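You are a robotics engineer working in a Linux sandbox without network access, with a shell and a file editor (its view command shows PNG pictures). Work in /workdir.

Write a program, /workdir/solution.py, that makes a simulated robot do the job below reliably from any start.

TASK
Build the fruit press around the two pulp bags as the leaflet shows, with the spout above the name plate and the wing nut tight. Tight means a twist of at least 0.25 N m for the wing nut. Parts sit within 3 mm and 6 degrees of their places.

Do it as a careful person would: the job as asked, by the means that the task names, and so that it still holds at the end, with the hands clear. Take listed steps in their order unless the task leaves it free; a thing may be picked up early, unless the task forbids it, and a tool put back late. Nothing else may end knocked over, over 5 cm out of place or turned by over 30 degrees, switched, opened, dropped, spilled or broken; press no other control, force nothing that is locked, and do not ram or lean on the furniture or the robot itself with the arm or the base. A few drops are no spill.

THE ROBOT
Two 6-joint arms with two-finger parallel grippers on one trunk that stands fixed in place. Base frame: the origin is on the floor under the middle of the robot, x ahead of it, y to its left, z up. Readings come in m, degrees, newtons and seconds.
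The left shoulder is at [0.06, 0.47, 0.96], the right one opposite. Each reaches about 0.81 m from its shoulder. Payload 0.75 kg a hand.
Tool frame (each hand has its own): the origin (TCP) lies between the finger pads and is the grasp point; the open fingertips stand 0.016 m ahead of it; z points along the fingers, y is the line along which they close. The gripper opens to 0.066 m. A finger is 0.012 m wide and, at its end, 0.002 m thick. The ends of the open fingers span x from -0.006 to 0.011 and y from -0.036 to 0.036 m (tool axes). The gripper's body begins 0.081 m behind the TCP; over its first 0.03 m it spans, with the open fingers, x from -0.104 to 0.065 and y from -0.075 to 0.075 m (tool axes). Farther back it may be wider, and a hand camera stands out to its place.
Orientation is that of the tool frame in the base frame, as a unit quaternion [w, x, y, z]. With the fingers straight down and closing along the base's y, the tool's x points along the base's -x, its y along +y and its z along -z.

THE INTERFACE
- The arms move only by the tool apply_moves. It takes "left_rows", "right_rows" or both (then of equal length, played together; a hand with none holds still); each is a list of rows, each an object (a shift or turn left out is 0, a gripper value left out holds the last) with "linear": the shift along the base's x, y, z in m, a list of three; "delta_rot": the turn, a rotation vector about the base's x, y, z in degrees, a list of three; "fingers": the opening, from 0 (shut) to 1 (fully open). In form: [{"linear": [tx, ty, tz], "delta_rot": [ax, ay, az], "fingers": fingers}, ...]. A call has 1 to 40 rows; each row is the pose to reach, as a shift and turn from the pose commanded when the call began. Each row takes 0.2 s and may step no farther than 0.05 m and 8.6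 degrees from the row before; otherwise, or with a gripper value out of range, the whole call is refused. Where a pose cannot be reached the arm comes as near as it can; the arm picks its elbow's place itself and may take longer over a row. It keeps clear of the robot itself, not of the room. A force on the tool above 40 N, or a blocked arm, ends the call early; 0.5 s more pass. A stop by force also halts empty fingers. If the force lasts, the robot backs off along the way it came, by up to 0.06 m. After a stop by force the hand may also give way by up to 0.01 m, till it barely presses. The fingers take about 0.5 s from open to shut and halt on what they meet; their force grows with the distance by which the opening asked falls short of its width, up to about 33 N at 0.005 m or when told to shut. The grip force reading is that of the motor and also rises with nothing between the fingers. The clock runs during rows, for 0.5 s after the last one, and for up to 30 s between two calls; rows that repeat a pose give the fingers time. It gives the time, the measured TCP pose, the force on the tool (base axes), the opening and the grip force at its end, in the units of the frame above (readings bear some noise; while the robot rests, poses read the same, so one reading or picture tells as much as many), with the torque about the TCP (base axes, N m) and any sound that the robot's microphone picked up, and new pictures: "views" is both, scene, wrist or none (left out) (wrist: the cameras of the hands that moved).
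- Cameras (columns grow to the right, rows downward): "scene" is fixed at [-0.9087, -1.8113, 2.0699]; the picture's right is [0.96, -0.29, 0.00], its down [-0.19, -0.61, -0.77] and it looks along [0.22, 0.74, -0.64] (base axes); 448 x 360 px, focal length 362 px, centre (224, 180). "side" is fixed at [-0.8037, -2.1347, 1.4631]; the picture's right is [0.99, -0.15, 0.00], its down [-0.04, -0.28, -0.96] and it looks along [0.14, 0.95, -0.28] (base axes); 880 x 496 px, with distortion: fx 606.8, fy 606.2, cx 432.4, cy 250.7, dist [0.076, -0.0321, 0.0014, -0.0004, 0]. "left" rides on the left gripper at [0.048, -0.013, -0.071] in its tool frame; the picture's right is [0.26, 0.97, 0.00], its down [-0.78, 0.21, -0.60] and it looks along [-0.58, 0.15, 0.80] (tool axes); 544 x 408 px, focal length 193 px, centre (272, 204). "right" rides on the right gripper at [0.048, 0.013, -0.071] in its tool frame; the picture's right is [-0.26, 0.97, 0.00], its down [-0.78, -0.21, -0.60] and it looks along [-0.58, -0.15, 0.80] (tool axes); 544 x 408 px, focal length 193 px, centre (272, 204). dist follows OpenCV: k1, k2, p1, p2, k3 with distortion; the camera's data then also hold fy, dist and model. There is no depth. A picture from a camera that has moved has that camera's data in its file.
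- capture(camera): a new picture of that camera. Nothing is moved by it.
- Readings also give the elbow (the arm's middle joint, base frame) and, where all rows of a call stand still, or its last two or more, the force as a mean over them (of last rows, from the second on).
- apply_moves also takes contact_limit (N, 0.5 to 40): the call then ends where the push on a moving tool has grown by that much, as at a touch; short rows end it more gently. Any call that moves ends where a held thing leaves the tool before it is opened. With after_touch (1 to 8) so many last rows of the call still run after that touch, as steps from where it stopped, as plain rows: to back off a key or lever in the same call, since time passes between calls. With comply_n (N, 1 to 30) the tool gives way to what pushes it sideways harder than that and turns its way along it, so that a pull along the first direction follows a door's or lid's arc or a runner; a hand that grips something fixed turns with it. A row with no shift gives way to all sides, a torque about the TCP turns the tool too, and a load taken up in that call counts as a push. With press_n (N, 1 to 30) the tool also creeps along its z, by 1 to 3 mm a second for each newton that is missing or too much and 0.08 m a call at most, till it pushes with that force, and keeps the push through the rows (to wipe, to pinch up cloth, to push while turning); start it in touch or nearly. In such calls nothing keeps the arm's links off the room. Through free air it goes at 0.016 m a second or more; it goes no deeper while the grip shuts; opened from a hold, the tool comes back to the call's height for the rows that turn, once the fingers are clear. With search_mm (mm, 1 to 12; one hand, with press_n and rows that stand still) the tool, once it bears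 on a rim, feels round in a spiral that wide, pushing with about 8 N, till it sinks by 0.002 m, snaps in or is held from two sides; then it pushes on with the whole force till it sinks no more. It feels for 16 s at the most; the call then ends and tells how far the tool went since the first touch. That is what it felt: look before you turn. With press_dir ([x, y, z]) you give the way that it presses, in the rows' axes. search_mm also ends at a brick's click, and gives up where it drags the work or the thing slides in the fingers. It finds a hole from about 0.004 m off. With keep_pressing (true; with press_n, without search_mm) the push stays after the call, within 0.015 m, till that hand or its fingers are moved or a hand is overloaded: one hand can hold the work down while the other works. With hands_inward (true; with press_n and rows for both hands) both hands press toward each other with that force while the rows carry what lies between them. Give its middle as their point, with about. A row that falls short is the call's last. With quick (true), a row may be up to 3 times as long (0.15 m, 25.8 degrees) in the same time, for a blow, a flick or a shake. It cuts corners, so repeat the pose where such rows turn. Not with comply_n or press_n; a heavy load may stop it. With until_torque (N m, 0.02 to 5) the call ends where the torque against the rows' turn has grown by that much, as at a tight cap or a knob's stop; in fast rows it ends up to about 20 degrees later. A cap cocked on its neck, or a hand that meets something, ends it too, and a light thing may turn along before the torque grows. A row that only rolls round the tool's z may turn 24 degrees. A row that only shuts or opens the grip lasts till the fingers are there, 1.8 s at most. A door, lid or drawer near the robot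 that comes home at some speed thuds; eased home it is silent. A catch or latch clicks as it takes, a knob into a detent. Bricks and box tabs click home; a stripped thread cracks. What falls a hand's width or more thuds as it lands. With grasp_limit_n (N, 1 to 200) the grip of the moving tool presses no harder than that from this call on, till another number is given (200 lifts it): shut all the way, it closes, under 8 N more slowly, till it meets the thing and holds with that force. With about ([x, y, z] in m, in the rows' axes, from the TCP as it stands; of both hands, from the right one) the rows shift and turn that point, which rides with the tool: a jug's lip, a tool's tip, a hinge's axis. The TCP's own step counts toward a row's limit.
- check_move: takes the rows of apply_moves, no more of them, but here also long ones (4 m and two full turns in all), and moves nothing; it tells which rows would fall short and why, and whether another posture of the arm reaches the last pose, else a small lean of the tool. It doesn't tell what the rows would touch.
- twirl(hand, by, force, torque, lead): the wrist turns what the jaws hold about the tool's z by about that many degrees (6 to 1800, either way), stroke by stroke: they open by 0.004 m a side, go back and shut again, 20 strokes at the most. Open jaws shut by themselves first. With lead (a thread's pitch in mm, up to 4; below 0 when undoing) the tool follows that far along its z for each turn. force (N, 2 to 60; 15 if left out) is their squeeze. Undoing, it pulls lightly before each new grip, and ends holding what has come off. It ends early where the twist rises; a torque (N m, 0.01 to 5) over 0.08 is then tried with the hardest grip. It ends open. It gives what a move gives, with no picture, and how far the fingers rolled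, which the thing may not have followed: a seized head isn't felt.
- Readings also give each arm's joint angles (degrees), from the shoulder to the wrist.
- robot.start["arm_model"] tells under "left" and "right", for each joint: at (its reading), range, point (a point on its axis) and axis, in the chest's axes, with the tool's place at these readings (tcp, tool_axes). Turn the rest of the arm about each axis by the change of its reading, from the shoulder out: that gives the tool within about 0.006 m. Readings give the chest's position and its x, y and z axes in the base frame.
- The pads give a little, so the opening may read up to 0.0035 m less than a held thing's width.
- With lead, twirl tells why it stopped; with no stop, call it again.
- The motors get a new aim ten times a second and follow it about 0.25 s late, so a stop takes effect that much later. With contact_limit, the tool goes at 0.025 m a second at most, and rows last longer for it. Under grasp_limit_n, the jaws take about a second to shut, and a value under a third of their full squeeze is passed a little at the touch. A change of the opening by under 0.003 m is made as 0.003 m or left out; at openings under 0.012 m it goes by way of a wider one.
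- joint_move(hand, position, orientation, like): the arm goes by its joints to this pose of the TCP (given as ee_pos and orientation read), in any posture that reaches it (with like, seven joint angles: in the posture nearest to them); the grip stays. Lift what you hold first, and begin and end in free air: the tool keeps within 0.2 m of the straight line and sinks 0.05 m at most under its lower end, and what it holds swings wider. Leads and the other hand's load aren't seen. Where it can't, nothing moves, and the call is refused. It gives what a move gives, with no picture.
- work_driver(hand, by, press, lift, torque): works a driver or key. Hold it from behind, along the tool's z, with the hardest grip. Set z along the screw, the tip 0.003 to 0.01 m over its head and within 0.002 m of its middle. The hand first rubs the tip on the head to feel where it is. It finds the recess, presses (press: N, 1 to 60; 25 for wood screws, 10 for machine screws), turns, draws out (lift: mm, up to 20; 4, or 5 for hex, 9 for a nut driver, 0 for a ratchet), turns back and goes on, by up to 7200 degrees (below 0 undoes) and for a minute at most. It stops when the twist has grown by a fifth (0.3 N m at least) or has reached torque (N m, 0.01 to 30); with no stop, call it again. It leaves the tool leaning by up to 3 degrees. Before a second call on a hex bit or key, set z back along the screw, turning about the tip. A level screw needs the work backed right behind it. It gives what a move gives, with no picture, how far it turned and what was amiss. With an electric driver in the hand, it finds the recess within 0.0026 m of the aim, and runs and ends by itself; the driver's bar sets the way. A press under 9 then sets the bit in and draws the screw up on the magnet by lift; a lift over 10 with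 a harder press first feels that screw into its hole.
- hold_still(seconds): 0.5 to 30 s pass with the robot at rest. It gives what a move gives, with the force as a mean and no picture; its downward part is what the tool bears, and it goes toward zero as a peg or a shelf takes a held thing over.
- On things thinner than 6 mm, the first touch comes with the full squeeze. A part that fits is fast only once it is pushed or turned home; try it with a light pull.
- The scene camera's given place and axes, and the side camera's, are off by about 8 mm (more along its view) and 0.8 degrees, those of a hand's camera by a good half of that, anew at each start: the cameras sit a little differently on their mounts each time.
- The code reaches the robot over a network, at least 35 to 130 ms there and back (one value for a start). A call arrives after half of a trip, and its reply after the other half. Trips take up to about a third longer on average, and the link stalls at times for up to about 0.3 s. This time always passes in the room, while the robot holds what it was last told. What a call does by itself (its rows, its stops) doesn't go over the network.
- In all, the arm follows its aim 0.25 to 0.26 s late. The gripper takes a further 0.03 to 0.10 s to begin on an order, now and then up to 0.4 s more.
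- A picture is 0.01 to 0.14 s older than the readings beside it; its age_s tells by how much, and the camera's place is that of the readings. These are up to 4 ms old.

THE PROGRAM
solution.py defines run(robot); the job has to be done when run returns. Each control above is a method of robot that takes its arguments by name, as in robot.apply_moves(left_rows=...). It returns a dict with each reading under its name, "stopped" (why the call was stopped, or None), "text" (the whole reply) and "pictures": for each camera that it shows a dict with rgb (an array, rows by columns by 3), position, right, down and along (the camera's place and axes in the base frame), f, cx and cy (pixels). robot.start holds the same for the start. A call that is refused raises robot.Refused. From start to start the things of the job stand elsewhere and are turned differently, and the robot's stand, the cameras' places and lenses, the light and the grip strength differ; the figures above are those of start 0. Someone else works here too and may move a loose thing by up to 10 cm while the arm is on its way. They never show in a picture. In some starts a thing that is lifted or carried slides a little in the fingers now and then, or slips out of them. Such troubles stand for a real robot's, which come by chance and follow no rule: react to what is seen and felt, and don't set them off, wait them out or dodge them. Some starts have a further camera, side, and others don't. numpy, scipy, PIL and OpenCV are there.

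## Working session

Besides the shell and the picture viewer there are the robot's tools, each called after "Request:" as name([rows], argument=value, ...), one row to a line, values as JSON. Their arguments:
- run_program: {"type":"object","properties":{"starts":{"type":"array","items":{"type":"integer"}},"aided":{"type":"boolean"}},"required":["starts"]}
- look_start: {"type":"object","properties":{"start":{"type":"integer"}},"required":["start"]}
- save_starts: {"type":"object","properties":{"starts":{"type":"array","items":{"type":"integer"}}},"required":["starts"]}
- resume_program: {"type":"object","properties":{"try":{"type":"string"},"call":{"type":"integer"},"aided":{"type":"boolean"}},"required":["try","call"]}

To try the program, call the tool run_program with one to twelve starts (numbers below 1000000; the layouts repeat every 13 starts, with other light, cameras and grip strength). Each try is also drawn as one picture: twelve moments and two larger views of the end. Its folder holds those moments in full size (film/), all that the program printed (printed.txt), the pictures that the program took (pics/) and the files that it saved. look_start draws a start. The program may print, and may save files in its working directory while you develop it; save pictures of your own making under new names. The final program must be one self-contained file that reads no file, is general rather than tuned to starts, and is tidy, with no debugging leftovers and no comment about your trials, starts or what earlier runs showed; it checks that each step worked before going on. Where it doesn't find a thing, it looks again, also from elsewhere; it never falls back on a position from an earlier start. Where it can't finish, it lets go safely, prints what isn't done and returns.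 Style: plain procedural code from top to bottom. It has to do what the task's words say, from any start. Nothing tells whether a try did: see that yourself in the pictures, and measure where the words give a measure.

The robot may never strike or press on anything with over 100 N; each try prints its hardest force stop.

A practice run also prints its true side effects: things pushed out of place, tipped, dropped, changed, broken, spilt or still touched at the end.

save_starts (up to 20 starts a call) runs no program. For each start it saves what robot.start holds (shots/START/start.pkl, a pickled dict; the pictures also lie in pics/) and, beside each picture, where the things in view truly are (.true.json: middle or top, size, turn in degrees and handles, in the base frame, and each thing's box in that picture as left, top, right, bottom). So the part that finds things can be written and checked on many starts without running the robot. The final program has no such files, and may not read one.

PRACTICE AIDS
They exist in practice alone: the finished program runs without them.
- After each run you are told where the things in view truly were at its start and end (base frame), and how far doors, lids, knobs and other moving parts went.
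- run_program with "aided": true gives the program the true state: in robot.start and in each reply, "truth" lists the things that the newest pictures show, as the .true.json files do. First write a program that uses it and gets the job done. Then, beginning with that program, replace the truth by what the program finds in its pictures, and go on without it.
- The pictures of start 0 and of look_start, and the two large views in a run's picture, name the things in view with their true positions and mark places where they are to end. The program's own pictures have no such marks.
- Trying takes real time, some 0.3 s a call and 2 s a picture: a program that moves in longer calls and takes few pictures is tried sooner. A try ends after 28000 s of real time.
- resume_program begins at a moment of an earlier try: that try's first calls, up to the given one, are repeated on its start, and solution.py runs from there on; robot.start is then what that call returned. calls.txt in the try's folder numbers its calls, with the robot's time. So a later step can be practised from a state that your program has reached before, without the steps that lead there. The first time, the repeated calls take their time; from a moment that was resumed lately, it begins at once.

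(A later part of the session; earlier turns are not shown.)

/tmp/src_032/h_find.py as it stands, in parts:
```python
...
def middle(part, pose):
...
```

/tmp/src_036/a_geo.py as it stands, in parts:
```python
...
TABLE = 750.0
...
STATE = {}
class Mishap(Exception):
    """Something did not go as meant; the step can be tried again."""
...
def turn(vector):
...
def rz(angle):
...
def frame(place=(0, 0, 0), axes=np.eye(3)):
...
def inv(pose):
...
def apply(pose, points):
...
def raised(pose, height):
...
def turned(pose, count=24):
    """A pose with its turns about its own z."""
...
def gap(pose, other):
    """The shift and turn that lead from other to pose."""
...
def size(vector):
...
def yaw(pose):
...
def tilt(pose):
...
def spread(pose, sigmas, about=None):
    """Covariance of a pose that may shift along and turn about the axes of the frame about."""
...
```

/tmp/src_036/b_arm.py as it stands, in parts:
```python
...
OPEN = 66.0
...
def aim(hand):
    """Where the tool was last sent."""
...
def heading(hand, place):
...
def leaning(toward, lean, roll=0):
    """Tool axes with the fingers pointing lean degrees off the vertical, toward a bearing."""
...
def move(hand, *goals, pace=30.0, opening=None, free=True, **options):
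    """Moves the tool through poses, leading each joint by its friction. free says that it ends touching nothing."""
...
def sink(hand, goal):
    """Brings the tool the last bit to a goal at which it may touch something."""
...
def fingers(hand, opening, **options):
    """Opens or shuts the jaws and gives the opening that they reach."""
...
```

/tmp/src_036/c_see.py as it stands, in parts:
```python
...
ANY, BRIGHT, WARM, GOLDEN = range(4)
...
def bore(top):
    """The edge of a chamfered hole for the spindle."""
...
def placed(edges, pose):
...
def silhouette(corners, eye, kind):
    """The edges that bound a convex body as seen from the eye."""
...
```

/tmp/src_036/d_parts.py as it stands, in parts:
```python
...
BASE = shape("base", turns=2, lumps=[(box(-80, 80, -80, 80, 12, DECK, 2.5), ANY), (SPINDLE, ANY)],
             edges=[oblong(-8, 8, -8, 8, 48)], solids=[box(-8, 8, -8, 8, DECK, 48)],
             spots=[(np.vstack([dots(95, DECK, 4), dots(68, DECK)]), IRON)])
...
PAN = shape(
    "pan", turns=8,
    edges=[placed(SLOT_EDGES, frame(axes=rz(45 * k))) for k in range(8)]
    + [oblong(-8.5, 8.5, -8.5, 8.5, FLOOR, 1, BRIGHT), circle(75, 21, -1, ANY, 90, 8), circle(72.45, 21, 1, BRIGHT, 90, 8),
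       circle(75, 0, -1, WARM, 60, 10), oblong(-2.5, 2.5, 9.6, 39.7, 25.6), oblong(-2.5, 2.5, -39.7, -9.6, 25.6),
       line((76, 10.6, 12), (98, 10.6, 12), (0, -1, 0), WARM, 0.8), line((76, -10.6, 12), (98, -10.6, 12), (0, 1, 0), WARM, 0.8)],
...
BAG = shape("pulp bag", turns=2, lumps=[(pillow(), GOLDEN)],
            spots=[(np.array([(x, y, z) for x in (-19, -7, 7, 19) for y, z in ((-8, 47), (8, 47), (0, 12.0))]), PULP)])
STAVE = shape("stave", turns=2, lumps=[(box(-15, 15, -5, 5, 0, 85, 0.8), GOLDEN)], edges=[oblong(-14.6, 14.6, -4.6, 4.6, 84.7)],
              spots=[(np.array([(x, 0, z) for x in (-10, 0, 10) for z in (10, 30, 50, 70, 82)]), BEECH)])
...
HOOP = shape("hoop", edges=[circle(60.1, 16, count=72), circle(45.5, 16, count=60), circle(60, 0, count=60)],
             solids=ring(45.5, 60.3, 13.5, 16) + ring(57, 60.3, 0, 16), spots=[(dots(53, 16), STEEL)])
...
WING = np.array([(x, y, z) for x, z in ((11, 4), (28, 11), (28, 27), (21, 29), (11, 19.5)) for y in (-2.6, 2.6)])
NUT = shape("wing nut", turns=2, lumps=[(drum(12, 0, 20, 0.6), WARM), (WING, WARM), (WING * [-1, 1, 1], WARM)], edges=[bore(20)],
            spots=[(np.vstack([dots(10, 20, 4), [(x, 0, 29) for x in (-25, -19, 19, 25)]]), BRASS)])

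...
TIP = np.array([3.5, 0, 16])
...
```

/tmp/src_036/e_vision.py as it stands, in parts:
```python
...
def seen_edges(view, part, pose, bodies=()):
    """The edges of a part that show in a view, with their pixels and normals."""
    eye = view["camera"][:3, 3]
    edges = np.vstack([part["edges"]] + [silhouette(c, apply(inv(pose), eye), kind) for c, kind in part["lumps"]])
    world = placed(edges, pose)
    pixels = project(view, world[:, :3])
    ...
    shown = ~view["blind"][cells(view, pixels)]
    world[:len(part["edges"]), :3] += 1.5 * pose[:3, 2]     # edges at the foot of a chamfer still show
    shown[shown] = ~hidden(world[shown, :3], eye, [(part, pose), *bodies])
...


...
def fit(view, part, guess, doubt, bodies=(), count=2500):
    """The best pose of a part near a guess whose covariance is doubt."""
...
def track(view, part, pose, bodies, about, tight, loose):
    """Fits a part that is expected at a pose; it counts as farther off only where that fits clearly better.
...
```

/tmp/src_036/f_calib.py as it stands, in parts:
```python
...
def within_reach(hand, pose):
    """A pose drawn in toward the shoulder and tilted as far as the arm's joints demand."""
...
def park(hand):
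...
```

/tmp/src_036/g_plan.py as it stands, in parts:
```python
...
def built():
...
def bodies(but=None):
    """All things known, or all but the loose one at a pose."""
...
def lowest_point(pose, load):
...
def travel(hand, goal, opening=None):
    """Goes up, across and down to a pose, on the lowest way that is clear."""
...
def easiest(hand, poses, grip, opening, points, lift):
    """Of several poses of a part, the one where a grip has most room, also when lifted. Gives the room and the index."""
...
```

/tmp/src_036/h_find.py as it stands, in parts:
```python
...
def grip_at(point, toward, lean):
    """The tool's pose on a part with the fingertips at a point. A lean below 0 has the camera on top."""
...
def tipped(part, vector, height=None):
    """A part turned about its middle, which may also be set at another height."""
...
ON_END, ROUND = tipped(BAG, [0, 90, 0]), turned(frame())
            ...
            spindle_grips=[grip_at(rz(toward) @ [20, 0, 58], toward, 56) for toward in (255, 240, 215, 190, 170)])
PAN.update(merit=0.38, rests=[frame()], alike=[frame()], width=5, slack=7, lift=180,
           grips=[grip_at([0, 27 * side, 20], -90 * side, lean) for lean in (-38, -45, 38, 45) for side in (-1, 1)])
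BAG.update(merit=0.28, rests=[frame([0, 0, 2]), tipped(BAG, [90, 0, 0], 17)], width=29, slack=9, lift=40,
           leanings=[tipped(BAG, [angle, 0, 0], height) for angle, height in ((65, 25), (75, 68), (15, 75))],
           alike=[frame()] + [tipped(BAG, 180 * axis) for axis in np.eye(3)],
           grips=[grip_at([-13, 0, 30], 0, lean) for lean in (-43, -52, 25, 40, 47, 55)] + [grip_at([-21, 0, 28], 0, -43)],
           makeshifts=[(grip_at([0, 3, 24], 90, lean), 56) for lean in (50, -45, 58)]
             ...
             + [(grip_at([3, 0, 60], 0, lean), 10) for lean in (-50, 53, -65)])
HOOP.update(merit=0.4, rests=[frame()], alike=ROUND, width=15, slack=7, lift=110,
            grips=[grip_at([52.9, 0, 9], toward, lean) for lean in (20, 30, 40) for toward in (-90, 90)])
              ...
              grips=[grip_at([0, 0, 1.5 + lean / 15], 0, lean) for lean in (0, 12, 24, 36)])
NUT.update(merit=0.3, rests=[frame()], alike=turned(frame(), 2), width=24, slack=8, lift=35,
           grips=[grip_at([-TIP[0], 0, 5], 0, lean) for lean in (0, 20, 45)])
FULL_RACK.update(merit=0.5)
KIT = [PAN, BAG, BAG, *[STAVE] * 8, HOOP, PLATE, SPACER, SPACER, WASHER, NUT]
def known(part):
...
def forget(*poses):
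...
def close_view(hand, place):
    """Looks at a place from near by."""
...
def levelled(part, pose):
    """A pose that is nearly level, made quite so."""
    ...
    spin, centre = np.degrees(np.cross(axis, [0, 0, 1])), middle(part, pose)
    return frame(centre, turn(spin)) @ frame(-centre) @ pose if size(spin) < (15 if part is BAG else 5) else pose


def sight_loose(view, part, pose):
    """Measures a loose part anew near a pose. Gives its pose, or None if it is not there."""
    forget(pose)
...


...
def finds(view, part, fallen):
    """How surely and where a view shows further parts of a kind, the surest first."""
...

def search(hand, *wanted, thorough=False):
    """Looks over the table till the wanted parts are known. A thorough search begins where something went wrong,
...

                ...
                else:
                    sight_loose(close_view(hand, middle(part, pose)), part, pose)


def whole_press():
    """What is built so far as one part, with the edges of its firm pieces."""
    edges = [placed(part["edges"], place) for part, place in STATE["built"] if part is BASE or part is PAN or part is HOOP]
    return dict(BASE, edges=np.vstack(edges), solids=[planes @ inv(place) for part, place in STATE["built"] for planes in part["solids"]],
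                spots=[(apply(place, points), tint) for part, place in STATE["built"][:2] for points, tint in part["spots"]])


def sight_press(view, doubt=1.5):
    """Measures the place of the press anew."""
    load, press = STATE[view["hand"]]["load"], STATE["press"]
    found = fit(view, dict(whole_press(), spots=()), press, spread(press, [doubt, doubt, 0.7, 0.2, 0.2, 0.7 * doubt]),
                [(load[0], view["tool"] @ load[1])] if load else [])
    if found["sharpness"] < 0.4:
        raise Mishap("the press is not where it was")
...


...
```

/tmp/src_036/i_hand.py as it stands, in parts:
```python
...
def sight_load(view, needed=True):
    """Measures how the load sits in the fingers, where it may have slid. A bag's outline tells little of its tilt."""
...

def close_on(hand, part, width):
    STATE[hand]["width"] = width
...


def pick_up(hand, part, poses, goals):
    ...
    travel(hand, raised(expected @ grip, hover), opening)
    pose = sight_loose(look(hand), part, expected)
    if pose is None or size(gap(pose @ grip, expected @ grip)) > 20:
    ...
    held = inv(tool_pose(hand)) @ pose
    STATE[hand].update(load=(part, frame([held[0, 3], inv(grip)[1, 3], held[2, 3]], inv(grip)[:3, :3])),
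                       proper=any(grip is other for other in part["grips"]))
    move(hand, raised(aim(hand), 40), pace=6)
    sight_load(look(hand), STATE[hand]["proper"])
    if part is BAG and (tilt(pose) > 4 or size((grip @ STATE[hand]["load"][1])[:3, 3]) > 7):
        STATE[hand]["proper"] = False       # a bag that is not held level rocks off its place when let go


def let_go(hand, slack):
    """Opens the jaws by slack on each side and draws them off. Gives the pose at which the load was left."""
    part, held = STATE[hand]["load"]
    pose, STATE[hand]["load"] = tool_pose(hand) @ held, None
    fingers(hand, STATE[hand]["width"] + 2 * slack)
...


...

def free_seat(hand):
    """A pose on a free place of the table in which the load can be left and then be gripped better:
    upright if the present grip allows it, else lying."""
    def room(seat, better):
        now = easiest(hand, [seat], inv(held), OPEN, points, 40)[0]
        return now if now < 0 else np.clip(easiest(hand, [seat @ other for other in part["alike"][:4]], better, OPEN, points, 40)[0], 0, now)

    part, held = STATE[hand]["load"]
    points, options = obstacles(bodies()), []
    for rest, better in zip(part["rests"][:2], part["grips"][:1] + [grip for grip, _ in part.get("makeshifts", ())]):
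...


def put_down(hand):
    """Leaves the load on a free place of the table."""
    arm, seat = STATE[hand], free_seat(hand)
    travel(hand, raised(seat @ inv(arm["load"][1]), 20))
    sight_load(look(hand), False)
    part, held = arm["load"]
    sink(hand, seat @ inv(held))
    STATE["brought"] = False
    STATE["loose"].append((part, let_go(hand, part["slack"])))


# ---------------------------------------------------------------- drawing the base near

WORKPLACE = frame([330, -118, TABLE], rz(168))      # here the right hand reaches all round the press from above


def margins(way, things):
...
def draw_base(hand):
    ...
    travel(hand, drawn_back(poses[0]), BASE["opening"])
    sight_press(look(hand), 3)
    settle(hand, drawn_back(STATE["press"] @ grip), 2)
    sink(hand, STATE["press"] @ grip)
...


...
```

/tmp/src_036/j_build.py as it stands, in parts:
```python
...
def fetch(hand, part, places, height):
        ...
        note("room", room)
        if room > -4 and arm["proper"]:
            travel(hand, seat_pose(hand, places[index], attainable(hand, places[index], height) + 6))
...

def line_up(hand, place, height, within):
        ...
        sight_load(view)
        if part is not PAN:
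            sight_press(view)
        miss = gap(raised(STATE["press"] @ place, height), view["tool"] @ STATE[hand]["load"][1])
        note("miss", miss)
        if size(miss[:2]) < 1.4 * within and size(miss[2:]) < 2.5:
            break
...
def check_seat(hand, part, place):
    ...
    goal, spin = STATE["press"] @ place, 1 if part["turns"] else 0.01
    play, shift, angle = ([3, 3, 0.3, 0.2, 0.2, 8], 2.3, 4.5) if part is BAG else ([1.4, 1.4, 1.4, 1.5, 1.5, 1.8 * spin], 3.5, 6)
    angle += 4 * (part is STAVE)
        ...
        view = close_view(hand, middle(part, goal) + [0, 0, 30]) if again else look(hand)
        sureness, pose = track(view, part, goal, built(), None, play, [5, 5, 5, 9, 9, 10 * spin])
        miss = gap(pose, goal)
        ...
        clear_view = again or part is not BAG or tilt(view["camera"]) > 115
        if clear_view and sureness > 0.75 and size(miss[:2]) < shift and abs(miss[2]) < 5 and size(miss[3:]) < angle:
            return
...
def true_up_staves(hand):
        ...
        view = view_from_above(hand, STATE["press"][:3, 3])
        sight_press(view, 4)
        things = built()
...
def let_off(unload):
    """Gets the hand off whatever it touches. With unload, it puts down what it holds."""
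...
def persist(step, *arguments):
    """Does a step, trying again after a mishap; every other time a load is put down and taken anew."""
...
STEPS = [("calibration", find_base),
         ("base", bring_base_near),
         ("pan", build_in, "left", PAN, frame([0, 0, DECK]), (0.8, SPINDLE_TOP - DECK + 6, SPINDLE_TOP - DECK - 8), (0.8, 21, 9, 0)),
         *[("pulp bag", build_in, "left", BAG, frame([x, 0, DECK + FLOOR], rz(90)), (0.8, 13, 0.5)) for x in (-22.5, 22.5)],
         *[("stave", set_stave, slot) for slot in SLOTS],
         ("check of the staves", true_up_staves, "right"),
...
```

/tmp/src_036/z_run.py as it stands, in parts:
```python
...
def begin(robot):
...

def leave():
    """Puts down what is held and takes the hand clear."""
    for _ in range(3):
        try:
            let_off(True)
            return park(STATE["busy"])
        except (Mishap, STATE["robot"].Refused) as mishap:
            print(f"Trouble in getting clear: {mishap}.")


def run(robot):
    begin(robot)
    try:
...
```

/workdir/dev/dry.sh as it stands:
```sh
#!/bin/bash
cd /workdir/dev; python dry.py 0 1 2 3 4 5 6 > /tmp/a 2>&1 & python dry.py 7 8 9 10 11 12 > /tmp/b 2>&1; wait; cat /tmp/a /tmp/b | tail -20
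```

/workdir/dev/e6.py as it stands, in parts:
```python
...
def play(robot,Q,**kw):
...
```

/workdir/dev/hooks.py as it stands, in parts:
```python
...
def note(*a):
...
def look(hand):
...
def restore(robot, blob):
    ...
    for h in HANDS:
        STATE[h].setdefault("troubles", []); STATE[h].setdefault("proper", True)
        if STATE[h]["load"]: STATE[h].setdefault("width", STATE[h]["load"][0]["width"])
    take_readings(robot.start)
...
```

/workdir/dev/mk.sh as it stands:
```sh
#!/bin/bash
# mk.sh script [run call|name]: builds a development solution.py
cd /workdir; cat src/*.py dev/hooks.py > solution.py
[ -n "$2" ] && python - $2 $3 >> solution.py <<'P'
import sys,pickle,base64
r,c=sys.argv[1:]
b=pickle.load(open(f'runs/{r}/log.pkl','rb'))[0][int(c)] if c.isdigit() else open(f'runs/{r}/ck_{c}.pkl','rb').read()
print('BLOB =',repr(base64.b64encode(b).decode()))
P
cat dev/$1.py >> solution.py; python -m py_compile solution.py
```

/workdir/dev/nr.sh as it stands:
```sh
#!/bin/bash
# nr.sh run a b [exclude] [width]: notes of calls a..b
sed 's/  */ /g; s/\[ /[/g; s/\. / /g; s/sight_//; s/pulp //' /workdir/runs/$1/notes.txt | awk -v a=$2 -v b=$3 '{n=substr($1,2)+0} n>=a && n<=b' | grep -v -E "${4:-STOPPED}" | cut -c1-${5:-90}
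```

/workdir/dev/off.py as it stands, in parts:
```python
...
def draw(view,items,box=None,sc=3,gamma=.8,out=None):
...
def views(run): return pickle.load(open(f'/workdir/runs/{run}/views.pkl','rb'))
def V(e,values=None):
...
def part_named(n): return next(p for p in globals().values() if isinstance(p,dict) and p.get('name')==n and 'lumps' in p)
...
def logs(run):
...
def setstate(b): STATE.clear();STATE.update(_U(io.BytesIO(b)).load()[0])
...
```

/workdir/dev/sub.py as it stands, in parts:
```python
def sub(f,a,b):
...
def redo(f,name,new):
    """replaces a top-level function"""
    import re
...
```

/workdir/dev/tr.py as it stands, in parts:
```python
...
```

```bash
cd /workdir/dev; cat > e1.py <<'E'
from sub import *
sub('h_find.py','grip_at([0, 27 * side, 20], -90 * side, lean)','grip_at([0, 20 * side, 19.3], -90 * side, lean)')
sub('h_find.py',' + [grip_at([-21, 0, 28], 0, -43)],',',')
sub('h_find.py','width=29, slack=9, lift=40,','width=29, slack=9, lift=40, rocks=15,')
sub('h_find.py','HOOP.update(merit=0.4,','HOOP.update(merit=0.36,')
sub('h_find.py','''NUT.update(merit=0.3, rests=[frame()], alike=turned(frame(), 2), width=24, slack=8, lift=35,
           grips=[grip_at([-TIP[0], 0, 5], 0, lean) for lean in (0, 20, 45)])''',
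'''NUT.update(merit=0.3, alike=turned(frame(), 2), width=24, slack=8, lift=35, rocks=25,
           rests=[frame(), tipped(NUT, [90, 0, 0], 12), tipped(NUT, [136, 0, 0], 12.3), tipped(NUT, [180, 0, 0])]
           + [tipped(NUT, [90, 0, 0], 12) @ frame(axes=rz(roll)) for roll in (-18, 18)],
           grips=[grip_at([-TIP[0], 0, 5], 0, lean) for lean in (0, 20, 45)],
           makeshifts=[(grip_at([0, 7.5, 11], 90, lean), 56) for lean in (52, -50)]
           + [(grip_at([0, 4, 21], 90, lean), 56) for lean in (135, -135)])''')
sub('h_find.py','(15 if part is BAG else 5)','part.get("rocks", 5)')
redo('h_find.py','sight_loose','''
def sight_loose(view, part, guesses, least):
    """Measures a loose part anew near the poses that it may have. Gives its pose, or None if it is not there.
    A bag's outline tells little of its tilt."""
    def sighting(guess):
        sureness, pose = track(view, part, levelled(part, guess), bodies(), frame(middle(part, guess)),
                               [3, 3, 1, 0.3, 0.3, 3 * spin], [4, 4, 5, lean, lean, 8 * spin])
        return sureness, levelled(part, pose)

    forget(*guesses)
    spin, lean = 1 if part["turns"] else 0.01, 0.3 if part is BAG else 10
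    sureness, pose = max(map(sighting, turned(guesses[0], 8) if part is PAN else guesses),
                         key=lambda found: found[0] * (1 if np.abs(found[1][2, :3]).max() > 0.999 else 0.85))
    if sureness < least:
        return None
    STATE["loose"].append((part, pose))
    return pose
''')
sub('h_find.py','''def search(hand''','''def inspect(view, part, pose):
    """Takes note of a part that a close view shows near a pose, in whichever way it lies there."""
    guesses = [pose] + [other for _, other in finds(view, part, True) if size(middle(part, other) - middle(part, pose)) < 25][:3]
    sight_loose(view, part, guesses + [guess @ ON_END for guess in guesses if part is BAG and abs(guess[2, 1]) > 0.7], 1)


def search(hand''')
sub('h_find.py','sight_loose(close_view(hand, middle(part, pose)), part, pose)','inspect(close_view(hand, middle(part, pose)), part, pose)')
redo('h_find.py','whole_press','''
def whole_press():
    """What is built so far as one part, with the edges of its firm pieces."""
    edges = [placed(part["edges"], place) for part, place in STATE["built"] if part is BASE or part is PAN or part is HOOP]
    staves = [(apply(place, STAVE["corners"]), ANY) for part, place in STATE["built"] if part is STAVE]
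    return dict(BASE, edges=np.vstack(edges), lumps=BASE["lumps"] + staves * (len(staves) == 8),
                solids=[planes @ inv(place) for part, place in STATE["built"] for planes in part["solids"]],
                spots=[(apply(place, points), tint) for part, place in STATE["built"][:2] for points, tint in part["spots"]])
''')
sub('h_find.py','def sight_press(view, doubt=1.5):','def sight_press(view):')
sub('h_find.py','[doubt, doubt, 0.7, 0.2, 0.2, 0.7 * doubt]','[3, 3, 0.7, 0.2, 0.2, 2]')
sub('h_find.py','found["sharpness"] < 0.4:','found["sharpness"] < 0.36:')
sub('i_hand.py','sight_press(look(hand), 3)','sight_press(look(hand))')
sub('j_build.py','''            sight_press(look(hand), 3)
        in_the''','''            sight_press(look(hand))
        in_the''')
sub('j_build.py','sight_press(look(hand), 3)','sight_press(look(hand))')
sub('j_build.py','sight_press(view, 4)','sight_press(view)')
sub('i_hand.py','sight_loose(look(hand), part, expected)','sight_loose(look(hand), part, [expected], 0.8)')
sub('i_hand.py','''inv(grip)[:3, :3])),
                       proper=any(grip is other for other in part["grips"]))
    move(hand, raised(aim(hand), 40), pace=6)
    sight_load(look(hand), STATE[hand]["proper"])
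    if part is BAG and (tilt(pose) > 4 or size((grip @ STATE[hand]["load"][1])[:3, 3]) > 7):
        STATE[hand]["proper"] = False       # a bag that is not held level rocks off its place when let go
''','''inv(grip)[:3, :3])), grip=grip)
    move(hand, raised(aim(hand), 40), pace=6)
    sight_load(look(hand), well_held(hand))
''')
sub('i_hand.py','''def close_on(''','''def well_held(hand):
    """Whether the load is in a proper grip, and has not slid far from it."""
    (part, held), grip = STATE[hand]["load"], STATE[hand]["grip"]
    return any(grip is other for other in part["grips"]) and size(gap(inv(held) @ frame(TIP), grip @ frame(TIP))) < 9


def close_on(''')
sub('i_hand.py','''def free_seat(hand):
    """A pose on a free place of the table in which the load can be left and then be gripped better:
    upright if the present grip allows it, else lying."""''','''def free_seat(hand, part, grip):
    """A pose on a free place of the table in which a part can be left and then be gripped better:
    upright if the present grip allows it, else lying."""''')
sub('i_hand.py','easiest(hand, [seat], inv(held), OPEN','easiest(hand, [seat], grip, OPEN')
sub('i_hand.py','''    part, held = STATE[hand]["load"]
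    points, options = obstacles''','''    points, options = obstacles''')
redo('i_hand.py','put_down','''
def put_down(hand):
    """Leaves the load on a free place of the table. A pan that has swung in the fingers swings back as it comes down."""
    arm = STATE[hand]
    part, held = arm["load"]
    grip = arm["grip"] if part is PAN else inv(held)
    seat = free_seat(hand, part, grip)
    travel(hand, raised(seat @ grip, TABLE + 20 - lowest_point(seat @ grip, arm["load"])))
    if part is PAN:
        arm["load"] = part, inv(grip)
    else:
        sight_load(look(hand), False)
    sink(hand, seat @ inv(arm["load"][1]))
    STATE["brought"] = False
    STATE["loose"].append((part, let_go(hand, part["slack"])))
''')
sub('j_build.py','room > -4 and arm["proper"]','room > -4 and well_held(hand)')
sub('j_build.py','''        if part is not PAN:
            sight_press(view)
''','''        if part is not PAN:
            sight_press(view)
        if (part is BAG or part is PAN) and not well_held(hand):
            raise Mishap(f"the {part['name']} has slid in the fingers")
''')
sub('j_build.py','size(miss[:2]) < shift and','size(miss[:2]) < shift + 0.6 * again and')
sub('j_build.py','''1.8 * spin], 3.5, 6)''','''1.8 * spin], 3.2, 6)''')
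sub('j_build.py','''        sureness, pose = track(view, part, goal, built(), None, play, [5, 5, 5, 9, 9, 10 * spin])''','''        sureness, pose = track(view, part, goal, built(), None, play, [5, 5, 5, 6 * play[3], 6 * play[4], 10 * spin])''')
sub('j_build.py','    sight_loose(view, part, pose)\n','    inspect(view, part, pose)\n')
sub('j_build.py','for x in (-22.5, 22.5)','for x in (-21.8, 23)')
redo('z_run.py','leave','''
def leave():
    """Puts down what is held, or at last just lets go of it, and takes the hand clear."""
    for attempt in range(4):
        try:
            if attempt >= 2:
                STATE[STATE["busy"]]["load"] = None
            let_off(True)
            return park(STATE["busy"])
        except (Mishap, STATE["robot"].Refused) as mishap:
            print(f"Trouble in getting clear: {mishap}.")
''')
E
python e1.py; sed -i 's/STATE\[h\].setdefault("troubles", \[\]); STATE\[h\].setdefault("proper", True)/STATE[h].setdefault("troubles", [])/; s/if STATE\[h\]\["load"\]: STATE\[h\].setdefault("width", STATE\[h\]\["load"\]\[0\]\["width"\])/if STATE[h]["load"]: STATE[h].setdefault("grip", min(STATE[h]["load"][0]["grips"], key=lambda g: size(gap(g, inv(STATE[h]["load"][1])))))/' hooks.py; grep -n "setdefault" hooks.py; grep -n proper ../src/*.py dry*.py
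cat > t4.py <<'E'
"""t4.py run view part: what inspect makes of a view"""
from tr import *
import off
run,i,name=sys.argv[1:4];e=views(run)[int(i)];S,L=logs(run);v=V(e);setstate(S[e['call']-1]);part=part_named(name)
STATE['loose']=[t for t in STATE['loose'] if t[0] is not part]
t=time.time();F=finds(v,part,True)
d=lambda p:f"{middle(part,p).round(0)} up{p[2,:3].round(2)} yaw {yaw(p):.0f}"
for s,p in F[:5]: print(f'{s:.2f}',d(p))
inspect(v,part,F[0][1]);print('=>',[d(p) for p in known(part)],round(time.time()-t,1))
print([ (np.round(1000*np.array(t['centre'])),t['yaw'],t.get('size')) for t in things(e['truth'],name)])
E
python t4.py 036_start45 159 "wing nut"; python t4.py 036_start45 160 "wing nut"; python t4.py 036_start45 161 "wing nut";python t4.py 036_start45 156 "wing nut"
```

```text
45:        STATE[h].setdefault("troubles", [])
46:        if STATE[h]["load"]: STATE[h].setdefault("grip", min(STATE[h]["load"][0]["grips"], key=lambda g: size(gap(g, inv(STATE[h]["load"][1])))))
../src/h_find.py:17:# Makeshifts are grips, with their widths, that only serve to set a part up for a proper one; the first stands it up.
../src/i_hand.py:38:    """Whether the load is in a proper grip, and has not slid far from it."""
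1.43 [ 369. -404.  765.] up[0. 0. 1.] yaw 69
1.36 [ 369. -404.  764.] up[ 0.  0. -1.] yaw -113
0.78 [ 351. -396.  764.] up[-0. -0. -1.] yaw 3
0.71 [ 353. -419.  765.] up[ 0.  0. -1.] yaw -160
0.67 [ 354. -412.  762.] up[-0.    0.69 -0.72] yaw -169
=> ['[ 369. -404.  766.] up[0. 0. 1.] yaw 68'] 5.0
[]
1.43 [ 370. -404.  764.] up[ 0. -0. -1.] yaw -112
1.41 [ 370. -404.  764.] up[ 0. -0. -1.] yaw -112
1.40 [ 370. -404.  764.] up[-0. -0. -1.] yaw -112
1.25 [ 370. -403.  764.] up[-0.  0.  1.] yaw -112
0.98 [ 370. -404.  765.] up[ 0. -0.  1.] yaw 68
=> ['[ 370. -404.  763.] up[-0. -0. -1.] yaw -112'] 5.4
[]
1.38 [ 370. -404.  764.] up[ 0.  0. -1.] yaw 68
0.86 [ 371. -402.  765.] up[-0. -0.  1.] yaw 68
0.66 [ 368. -408.  764.] up[ 0. -0. -1.] yaw -113
0.58 [ 365. -386.  762.] up[ 0.    0.69 -0.72] yaw -41
0.47 [ 369. -382.  762.] up[ 0.    0.69 -0.72] yaw 119
=> ['[ 370. -403.  771.] up[ 0. -0.  1.] yaw 68'] 6.0
[]
1.88 [ 431. -422.  764.] up[ 0. -0.  1.] yaw 84
1.86 [ 431. -422.  764.] up[ 0. -0.  1.] yaw 84
0.98 [ 432. -420.  765.] up[ 0.  0. -1.] yaw 85
0.94 [ 430. -422.  764.] up[-0. -0.  1.] yaw 137
0.81 [ 430. -422.  764.] up[0. 0. 1.] yaw 22
=> ['[ 431. -422.  764.] up[ 0. -0.  1.] yaw 84'] 6.2
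[]
```

```bash
cd /workdir; grep -n "def bore" -A4 src/*.py; grep -n "def circle" -A6 src/c_see.py;  grep -n "def hidden" -A16 src/c_see.py; grep -n "def middle" -A3 src/*.py; grep -n "def drum" -A6 src/c_see.py
```

```text
src/c_see.py:21:def bore(top):
src/c_see.py-22-    """The edge of a chamfered hole for the spindle."""
src/c_see.py-23-    return circle(6.5, top - 1.2, 1, BRIGHT, 24)
src/c_see.py-24-
src/c_see.py-25-
15:def circle(radius, z, outward=0, kind=ANY, count=48, notch=0):
16-    angles = np.radians(notch + (360 - 2 * notch) * (np.arange(count) + 0.5) / count)
17-    c, s, o = np.cos(angles), np.sin(angles), np.zeros(count)
18-    return np.c_[radius * c, radius * s, o + z, -s, c, o, outward * c, outward * s, o, o + kind]
19-
20-
21-def bore(top):
92:def hidden(points, eye, bodies):
93-    """Which points lie behind the bodies, a list of parts with their poses."""
94-    covered = np.zeros(len(points), bool)
95-    for part, pose in bodies:
96-        local, local_eye = apply(inv(pose), points), apply(inv(pose), eye)
97-        for planes in part["solids"]:
98-            a, b = local @ planes[:, :3].T + planes[:, 3] + 0.3, planes[:, :3] @ local_eye + planes[:, 3] + 0.3
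99-            crossing = a / np.where(np.abs(a - b) < 1e-9, 1e-9, a - b)
100-            enter = np.where(a > 0, np.where(b > 0, 2, crossing), 0).max(1)
101-            leave = np.where((a <= 0) & (b > 0), crossing, 1).min(1)
102-            covered |= enter < leave
103-    return covered
104-
105-
106-def middle(part, pose):
107-    return apply(pose, (part["corners"].min(0) + part["corners"].max(0)) / 2)
108-
src/c_see.py:106:def middle(part, pose):
src/c_see.py-107-    return apply(pose, (part["corners"].min(0) + part["corners"].max(0)) / 2)
src/c_see.py-108-
src/c_see.py-109-
49:def drum(radius, z0, z1, bevel=0.0, count=36):
50-    """Corners of an upright cylinder."""
51-    rims = {(radius - bevel, z0), (radius, z0 + bevel), (radius, z1 - bevel), (radius - bevel, z1)}
52-    return np.vstack([dots(r, z, count) for r, z in sorted(rims)])
53-
54-
55-def ring(inner, outer, z0, z1, count=16):
```

```bash
cd /workdir/dev; cat > e1.py <<'E'
from sub import *
sub('e_vision.py','''    world[:len(part["edges"]), :3] += 1.5 * pose[:3, 2]     # edges at the foot of a chamfer still show''',
'''    world[:len(part["edges"]), :3] += 1.5 * np.sign(local_eye[2]) * pose[:3, 2]     # edges at the foot of a chamfer still show''')
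sub('e_vision.py','''    eye = view["camera"][:3, 3]
    edges = np.vstack([part["edges"]] + [silhouette(c, apply(inv(pose), eye), kind) for c, kind in part["lumps"]])''','''    eye = view["camera"][:3, 3]
    local_eye = apply(inv(pose), eye)
    edges = np.vstack([part["edges"]] + [silhouette(corners, local_eye, kind) for corners, kind in part["lumps"]])''')
sub('d_parts.py','(WING * [-1, 1, 1], WARM)], edges=[bore(20)],\n            spots','(WING * [-1, 1, 1], WARM)],\n            edges=[bore(20), bore(2.4)], spots')
redo('h_find.py','sight_loose','''
def sight_loose(view, part, guesses, least):
    """Measures a loose part anew near the poses that it may have; it most likely rests level. Gives its pose,
    or None if it is not there. A bag's outline tells little of its tilt."""
    forget(*guesses)
    spin, lean, sightings = 1 if part["turns"] else 0.01, 0.3 if part is BAG else 10, []
    for guess in turned(guesses[0], 8) if part is PAN else guesses:
        sureness, pose = track(view, part, levelled(part, guess), bodies(), frame(middle(part, guess)),
                               [3, 3, 1, 0.3, 0.3, 3 * spin], [4, 4, 5, lean, lean, 8 * spin])
        pose = levelled(part, pose)
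        oddness = abs(middle(part, pose) - middle(part, guess))[2] + 5 * (np.abs(pose[2, :3]).max() < 0.999)
        sightings.append((sureness * (1 - 0.03 * oddness), sureness, pose))
    _, sureness, pose = max(sightings, key=lambda sighting: sighting[0])
    if sureness < least:
        return None
    STATE["loose"].append((part, pose))
    return pose
''')
E
python e1.py; for i in 159 160 161 156; do python t4.py 036_start45 $i "wing nut" | sed -n '1,3p;6p'; done; ./nt.sh 036_start47 "MISHAP|STEP" 70 | tail -8; ./nr.sh 036_start47 245 275 "STOPPED|base" 60 | awk '{print $1,$2}' | uniq | tr '\n' ' '
```

```text
1.43 [ 369. -404.  765.] up[0. 0. 1.] yaw 69
1.35 [ 369. -405.  764.] up[-0.  0. -1.] yaw -113
0.78 [ 363. -405.  762.] up[ 0.    0.69 -0.72] yaw -80
=> ['[ 369. -404.  766.] up[0. 0. 1.] yaw 68'] 5.7
1.36 [ 370. -404.  764.] up[-0. -0. -1.] yaw -112
1.35 [ 370. -404.  764.] up[ 0. -0. -1.] yaw -112
1.33 [ 370. -404.  764.] up[-0. -0. -1.] yaw -112
=> ['[ 370. -404.  763.] up[-0. -0. -1.] yaw -112'] 6.2
1.42 [ 370. -404.  764.] up[ 0.  0. -1.] yaw 68
1.41 [ 369. -404.  764.] up[-0. -0. -1.] yaw -112
0.86 [ 371. -402.  765.] up[-0. -0.  1.] yaw 68
=> ['[ 370. -404.  764.] up[-0. -0. -1.] yaw -112'] 6.4
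1.88 [ 431. -422.  764.] up[ 0. -0.  1.] yaw 84
1.86 [ 431. -422.  764.] up[ 0. -0.  1.] yaw 84
0.94 [ 430. -422.  764.] up[-0. -0.  1.] yaw 137
=> ['[ 431. -422.  764.] up[ 0. -0.  1.] yaw 84'] 6.5
[194 v39] STEP 3 pulp bag 546.70
[232 v45] STEP 4 pulp bag 658.30
[245 v47] MISHAP stopped in row 6 (left hand): the held thing left the
[264 v51] MISHAP the pulp bag is not where it was
[274 v53] MISHAP the pulp bag is not where it was
[284 v55] MISHAP the pulp bag is not where it was
[294 v57] MISHAP the pulp bag is not where it was
[304 v59] MISHAP the pulp bag is not where it was
[245 v47] [258 v50] [264 v51] [274 v53] 
```

```bash
cd /workdir/dev; cat > t5.py <<'E'
from tr import *
W=views('036_start45');S,L=logs('036_start45');ims=[]
for i in (160,161,162,170):
    e=W[i];v=V(e);setstate(S[e['call']-1])
    p=[x for x in e['fits'] if x[0]=='wing nut'][-1][4]['pose']@frame([0,0,20],turn([180,0,0]))
    f=fit(v,NUT,p,spread(p,[2,2,3,3,3,3]));print(round(f['merit'],2),round(f['sharpness'],2),f['pose'][:3,3])
    ims.append(draw(v,[(NUT,f['pose'],[])],out=(540,400)))
tile(ims,2,'../pics/a.png')
E
python t5.py; for i in 50 51 53; do python t4.py 036_start47 $i "pulp bag" | sed -n '1,2p;6,7p'; done
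```

```text
0.43 0.61 [ 370.68 -403.64  770.64]
0.5 0.71 [ 369.49 -403.97  777.42]
0.46 0.65 [ 371.01 -404.64  818.27]
0.48 0.68 [ 332.61 -120.44  952.93]
1.16 [636. 289. 774.] up[0.   0.92 0.39] yaw -77
1.00 [637. 288. 774.] up[0.05 0.92 0.38] yaw -167
=> ['[636. 288. 772.] up[ 0.  1. -0.] yaw -76'] 4.2
[(array([639., 291., 769.]), -76.0, [0.056, 0.029, 0.054]), (array([ 356., -124.,  826.]), -100.0, [0.056, 0.029, 0.054])]
1.23 [635. 287. 773.] up[0.08 0.91 0.42] yaw 102
1.11 [635. 290. 768.] up[0.08 0.91 0.4 ] yaw 111
=> ['[635. 287. 773.] up[0.08 0.91 0.42] yaw 103'] 4.5
[(array([639., 291., 769.]), -76.0, [0.056, 0.029, 0.054]), (array([ 356., -124.,  826.]), -100.0, [0.056, 0.029, 0.054])]
1.23 [636. 288. 768.] up[-0.  1. -0.] yaw 107
1.10 [636. 288. 768.] up[ 0.  1. -0.] yaw -73
=> ['[636. 288. 769.] up[-0.  1. -0.] yaw 106'] 4.8
[(array([639., 291., 769.]), -76.0, [0.056, 0.029, 0.054]), (array([ 356., -124.,  826.]), -100.0, [0.056, 0.029, 0.054])]
```

View /workdir/pics/a.png

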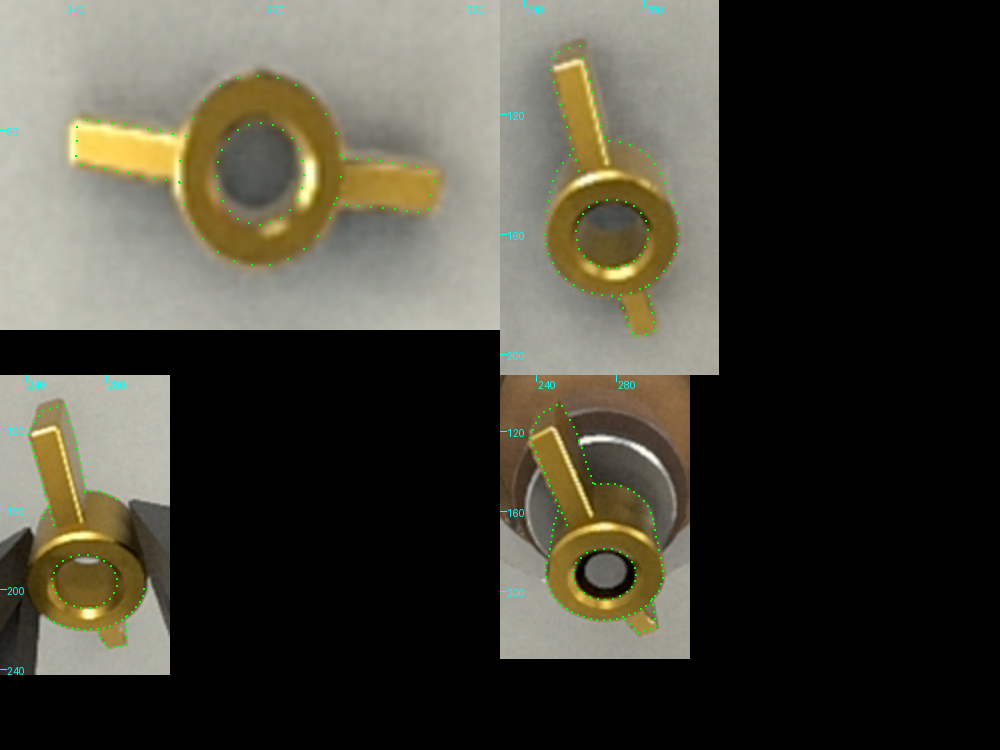

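```bash
cd /workdir/dev; cat > e1.py <<'E'
from sub import *
sub('h_find.py','for guess in turned(guesses[0], 8) if part is PAN else guesses:','for guess in [guess @ other for guess in guesses for other in part.get("similar", [frame()])]:')
sub('h_find.py','alike=[frame()], width=5,','alike=[frame()], similar=turned(frame(), 8), width=5,')
sub('h_find.py','NUT.update(merit=0.3, alike=turned(frame(), 2), width=24,','NUT.update(merit=0.3, alike=turned(frame(), 2), similar=[frame(), tipped(NUT, [180, 0, 0])], width=24,')
E
python e1.py; cat > t6.py <<'E'
from tr import *
import re
for run in sys.argv[1:]:
  try: S,L=logs(run)
  except Exception: continue
  for n in sorted(L):
    r=L[n];h=r['hand']
    if n-1 not in S or n-1 not in L: continue
    setstate(S[n-1]);ld=STATE[h]['load']
    if ld and 1000*(L[n-1][h+'_opening']-r[h+'_opening'])>5 or (r['stopped'] and 'left the tool' in r['stopped']):
        print(run[-2:],n,ld and ld[0]['name'],[w for w in r['who'] if w in('pick_up','travel','line_up','lower','put_down')],round(1000*r[h+'_ee_pos'][2]-750),'stop' if r['stopped'] else '')
E
python t6.py $(cd ../runs; ls -d 030* 032* 036*); cat ../runs/032_start2[58]/printed.txt | tail -3
```

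```text
22 364 stave ['travel'] 252 stop
25 711 wing nut ['pick_up'] 57 stop
28 809 washer ['pick_up'] 38 stop
30 214 pulp bag ['pick_up'] 81 stop
45 79 spacer ['put_down'] 34 stop
45 814 wing nut ['travel'] 186 stop
47 245 pulp bag ['travel'] 139 stop
51 250 pulp bag ['line_up'] 103 stop
The press is built and the wing nut is tight.
The press is built and the wing nut is tight.
```

```bash
cd /workdir/dev; ./dry.sh | grep -E '!|\(|Err'; cat > s11.py <<'E'
def main(robot):
    begin(robot)
    while STATE["step"] < 2:
        persist(*STEPS[STATE["step"]][1:]); STATE["step"] += 1
    rng = np.random.default_rng(int(abs(STATE["values"][30]) * 1000))
    KIT[:] = [NUT]
    home = known(NUT)[0].copy()
    for k in range(6):
        note("STEP", k, "nut drop", STATE["reply"]["time"])
        try:
            persist(fetch, "right", NUT, [frame([0, 0, 188]) @ o for o in NUT["alike"]], 19)
            v = look("right"); sight_load(v, False)
        except RuntimeError as t:
            print("failed", k, t); break
        if k == 5: print("all done"); break
        lean = rng.choice([-55, 50, 65])
        goal = within_reach("right", frame(home[:3, 3] + [0, 0, rng.uniform(90, 150)], leaning(heading("right", home[:3, 3]), abs(lean), rng.uniform(-100, 100))))
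        travel("right", goal)
        STATE["right"]["load"] = None
        fingers("right", OPEN)
        let_off(False)
    leave()
E
./mk.sh s11
```

```text
(no output)
```

Request:
run_program(starts=[55,56,57], aided=true)

```text
start 55: the program ran to its end; ended at 1236 s after 435 calls; force stops 0; side effects: none; picture: runs/037_start55/film.png
truly, at the start (base frame, m): press base middle [0.561, -0.191, 0.851], turned -86.0 degrees; juice pan middle [0.506, 0.014, 0.763], turned -88.0 degrees; pulp bag middle [0.711, 0.178, 0.781], turned 14.0 degrees; pulp bag middle [0.696, 0.236, 0.781], turned 14.0 degrees; basket stave middle [0.564, -0.336, 0.798], turned -89.0 degrees; basket stave middle [0.565, -0.388, 0.798], turned -89.0 degrees; basket stave middle [0.566, -0.44, 0.798], turned -89.0 degrees; basket stave middle [0.567, -0.492, 0.798], turned -89.0 degrees; basket stave middle [0.62, -0.335, 0.798], turned -89.0 degrees; basket stave middle [0.621, -0.387, 0.798], turned -89.0 degrees; basket stave middle [0.622, -0.439, 0.798], turned -89.0 degrees; basket stave middle [0.623, -0.491, 0.798], turned -89.0 degrees; basket hoop middle [0.419, 0.235, 0.758], turned -88.0 degrees; pressing plate middle [0.537, -0.585, 0.765], turned -79.0 degrees; spacer block middle [0.402, -0.247, 0.759], turned -91.0 degrees; spacer block middle [0.49, -0.349, 0.759], turned -91.0 degrees
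truly, at the end (base frame, m): press base middle [0.323, -0.136, 0.851], turned -98.0 degrees; juice pan middle [0.506, 0.014, 0.763], turned -88.0 degrees; pulp bag middle [0.711, 0.178, 0.781], turned 14.0 degrees; pulp bag middle [0.696, 0.236, 0.781], turned 14.0 degrees; basket stave middle [0.564, -0.336, 0.798], turned -89.0 degrees; basket stave middle [0.565, -0.388, 0.798], turned -89.0 degrees; basket stave middle [0.566, -0.44, 0.798], turned -89.0 degrees; basket stave middle [0.567, -0.492, 0.798], turned -89.0 degrees; basket stave middle [0.62, -0.335, 0.798], turned -89.0 degrees; basket stave middle [0.621, -0.387, 0.798], turned -89.0 degrees; basket stave middle [0.622, -0.439, 0.798], turned -89.0 degrees; basket stave middle [0.623, -0.491, 0.798], turned -89.0 degrees; basket hoop middle [0.419, 0.235, 0.758], turned -88.0 degrees; pressing plate middle [0.537, -0.585, 0.765], turned -79.0 degrees; spacer block middle [0.272, -0.44, 0.759], turned -120.0 degrees; spacer block middle [0.49, -0.349, 0.759], turned -91.0 degrees
failed 1 the wing nut is not to be found

start 56: the program ran to its end; ended at 1837 s after 701 calls; force stops 0; side effects: none; picture: runs/037_start56/film.png
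truly, at the start (base frame, m): press base middle [0.542, -0.063, 0.851], turned -80.0 degrees; juice pan middle [0.505, 0.146, 0.763], turned -90.0 degrees; pulp bag middle [0.65, 0.245, 0.781], turned 0.0 degrees; pulp bag middle [0.65, 0.305, 0.781], turned 0.0 degrees; basket stave middle [0.557, -0.22, 0.798], turned -87.0 degrees; basket stave middle [0.56, -0.272, 0.798], turned -87.0 degrees; basket stave middle [0.563, -0.324, 0.798], turned -87.0 degrees; basket stave middle [0.566, -0.376, 0.798], turned -87.0 degrees; basket stave middle [0.613, -0.217, 0.798], turned -87.0 degrees; basket stave middle [0.616, -0.269, 0.798], turned -87.0 degrees; basket stave middle [0.619, -0.321, 0.798], turned -87.0 degrees; basket stave middle [0.622, -0.373, 0.798], turned -87.0 degrees; basket hoop middle [0.515, 0.334, 0.758], turned -87.0 degrees; pressing plate middle [0.603, -0.534, 0.765], turned -56.0 degrees; spacer block middle [0.473, -0.211, 0.759], turned -102.0 degrees; spacer block middle [0.455, -0.322, 0.759], turned -70.0 degrees
truly, at the end (base frame, m): press base middle [0.329, -0.115, 0.851], turned -99.0 degrees; juice pan middle [0.505, 0.146, 0.763], turned -90.0 degrees; pulp bag middle [0.65, 0.245, 0.781], turned 0.0 degrees; pulp bag middle [0.65, 0.305, 0.781], turned 0.0 degrees; basket stave middle [0.557, -0.22, 0.798], turned -87.0 degrees; basket stave middle [0.56, -0.272, 0.798], turned -87.0 degrees; basket stave middle [0.563, -0.324, 0.798], turned -87.0 degrees; basket stave middle [0.566, -0.376, 0.798], turned -87.0 degrees; basket stave middle [0.613, -0.217, 0.798], turned -87.0 degrees; basket stave middle [0.616, -0.269, 0.798], turned -87.0 degrees; basket stave middle [0.619, -0.321, 0.798], turned -87.0 degrees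; basket stave middle [0.622, -0.373, 0.798], turned -87.0 degrees; basket hoop middle [0.515, 0.334, 0.758], turned -87.0 degrees; pressing plate middle [0.603, -0.534, 0.765], turned -56.0 degrees; spacer block middle [0.269, -0.468, 0.759], turned -132.0 degrees; spacer block middle [0.454, -0.32, 0.759], turned -70.0 degrees
failed 1 no grip on the wing nut suits

start 57: the program ran to its end; ended at 2770 s after 1021 calls; force stops 0; side effects: none; picture: runs/037_start57/film.png
truly, at the start (base frame, m): press base middle [0.523, -0.067, 0.851], turned -84.0 degrees; juice pan middle [0.545, 0.111, 0.763], turned -90.0 degrees; pulp bag middle [0.648, 0.262, 0.781], turned 6.0 degrees; pulp bag middle [0.642, 0.321, 0.781], turned 6.0 degrees; basket stave middle [0.591, -0.237, 0.798], turned -97.0 degrees; basket stave middle [0.585, -0.288, 0.798], turned -97.0 degrees; basket stave middle [0.578, -0.34, 0.798], turned -97.0 degrees; basket stave middle [0.572, -0.392, 0.798], turned -97.0 degrees; basket stave middle [0.647, -0.244, 0.798], turned -97.0 degrees; basket stave middle [0.64, -0.295, 0.798], turned -97.0 degrees; basket stave middle [0.634, -0.347, 0.798], turned -97.0 degrees; basket stave middle [0.628, -0.398, 0.798], turned -97.0 degrees; basket hoop middle [0.48, 0.294, 0.758], turned -67.0 degrees; pressing plate middle [0.532, -0.521, 0.765], turned -66.0 degrees; spacer block middle [0.384, -0.112, 0.759], turned -69.0 degrees; spacer block middle [0.38, -0.203, 0.759], turned -86.0 degrees
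truly, at the end (base frame, m): press base middle [0.333, -0.115, 0.851], turned -103.0 degrees; juice pan middle [0.545, 0.111, 0.763], turned -90.0 degrees; pulp bag middle [0.648, 0.262, 0.781], turned 6.0 degrees; pulp bag middle [0.642, 0.321, 0.781], turned 6.0 degrees; basket stave middle [0.591, -0.237, 0.798], turned -97.0 degrees; basket stave middle [0.585, -0.288, 0.798], turned -97.0 degrees; basket stave middle [0.578, -0.34, 0.798], turned -97.0 degrees; basket stave middle [0.572, -0.392, 0.798], turned -97.0 degrees; basket stave middle [0.647, -0.244, 0.798], turned -97.0 degrees; basket stave middle [0.64, -0.295, 0.798], turned -97.0 degrees; basket stave middle [0.634, -0.347, 0.798], turned -97.0 degrees; basket stave middle [0.628, -0.398, 0.798], turned -97.0 degrees; basket hoop middle [0.48, 0.294, 0.758], turned -67.0 degrees; pressing plate middle [0.533, -0.522, 0.765], turned -66.0 degrees; spacer block middle [0.274, -0.316, 0.759], turned -75.0 degrees; spacer block middle [0.275, -0.463, 0.759], turned -131.0 degrees
failed 5 no grip on the wing nut suits
```

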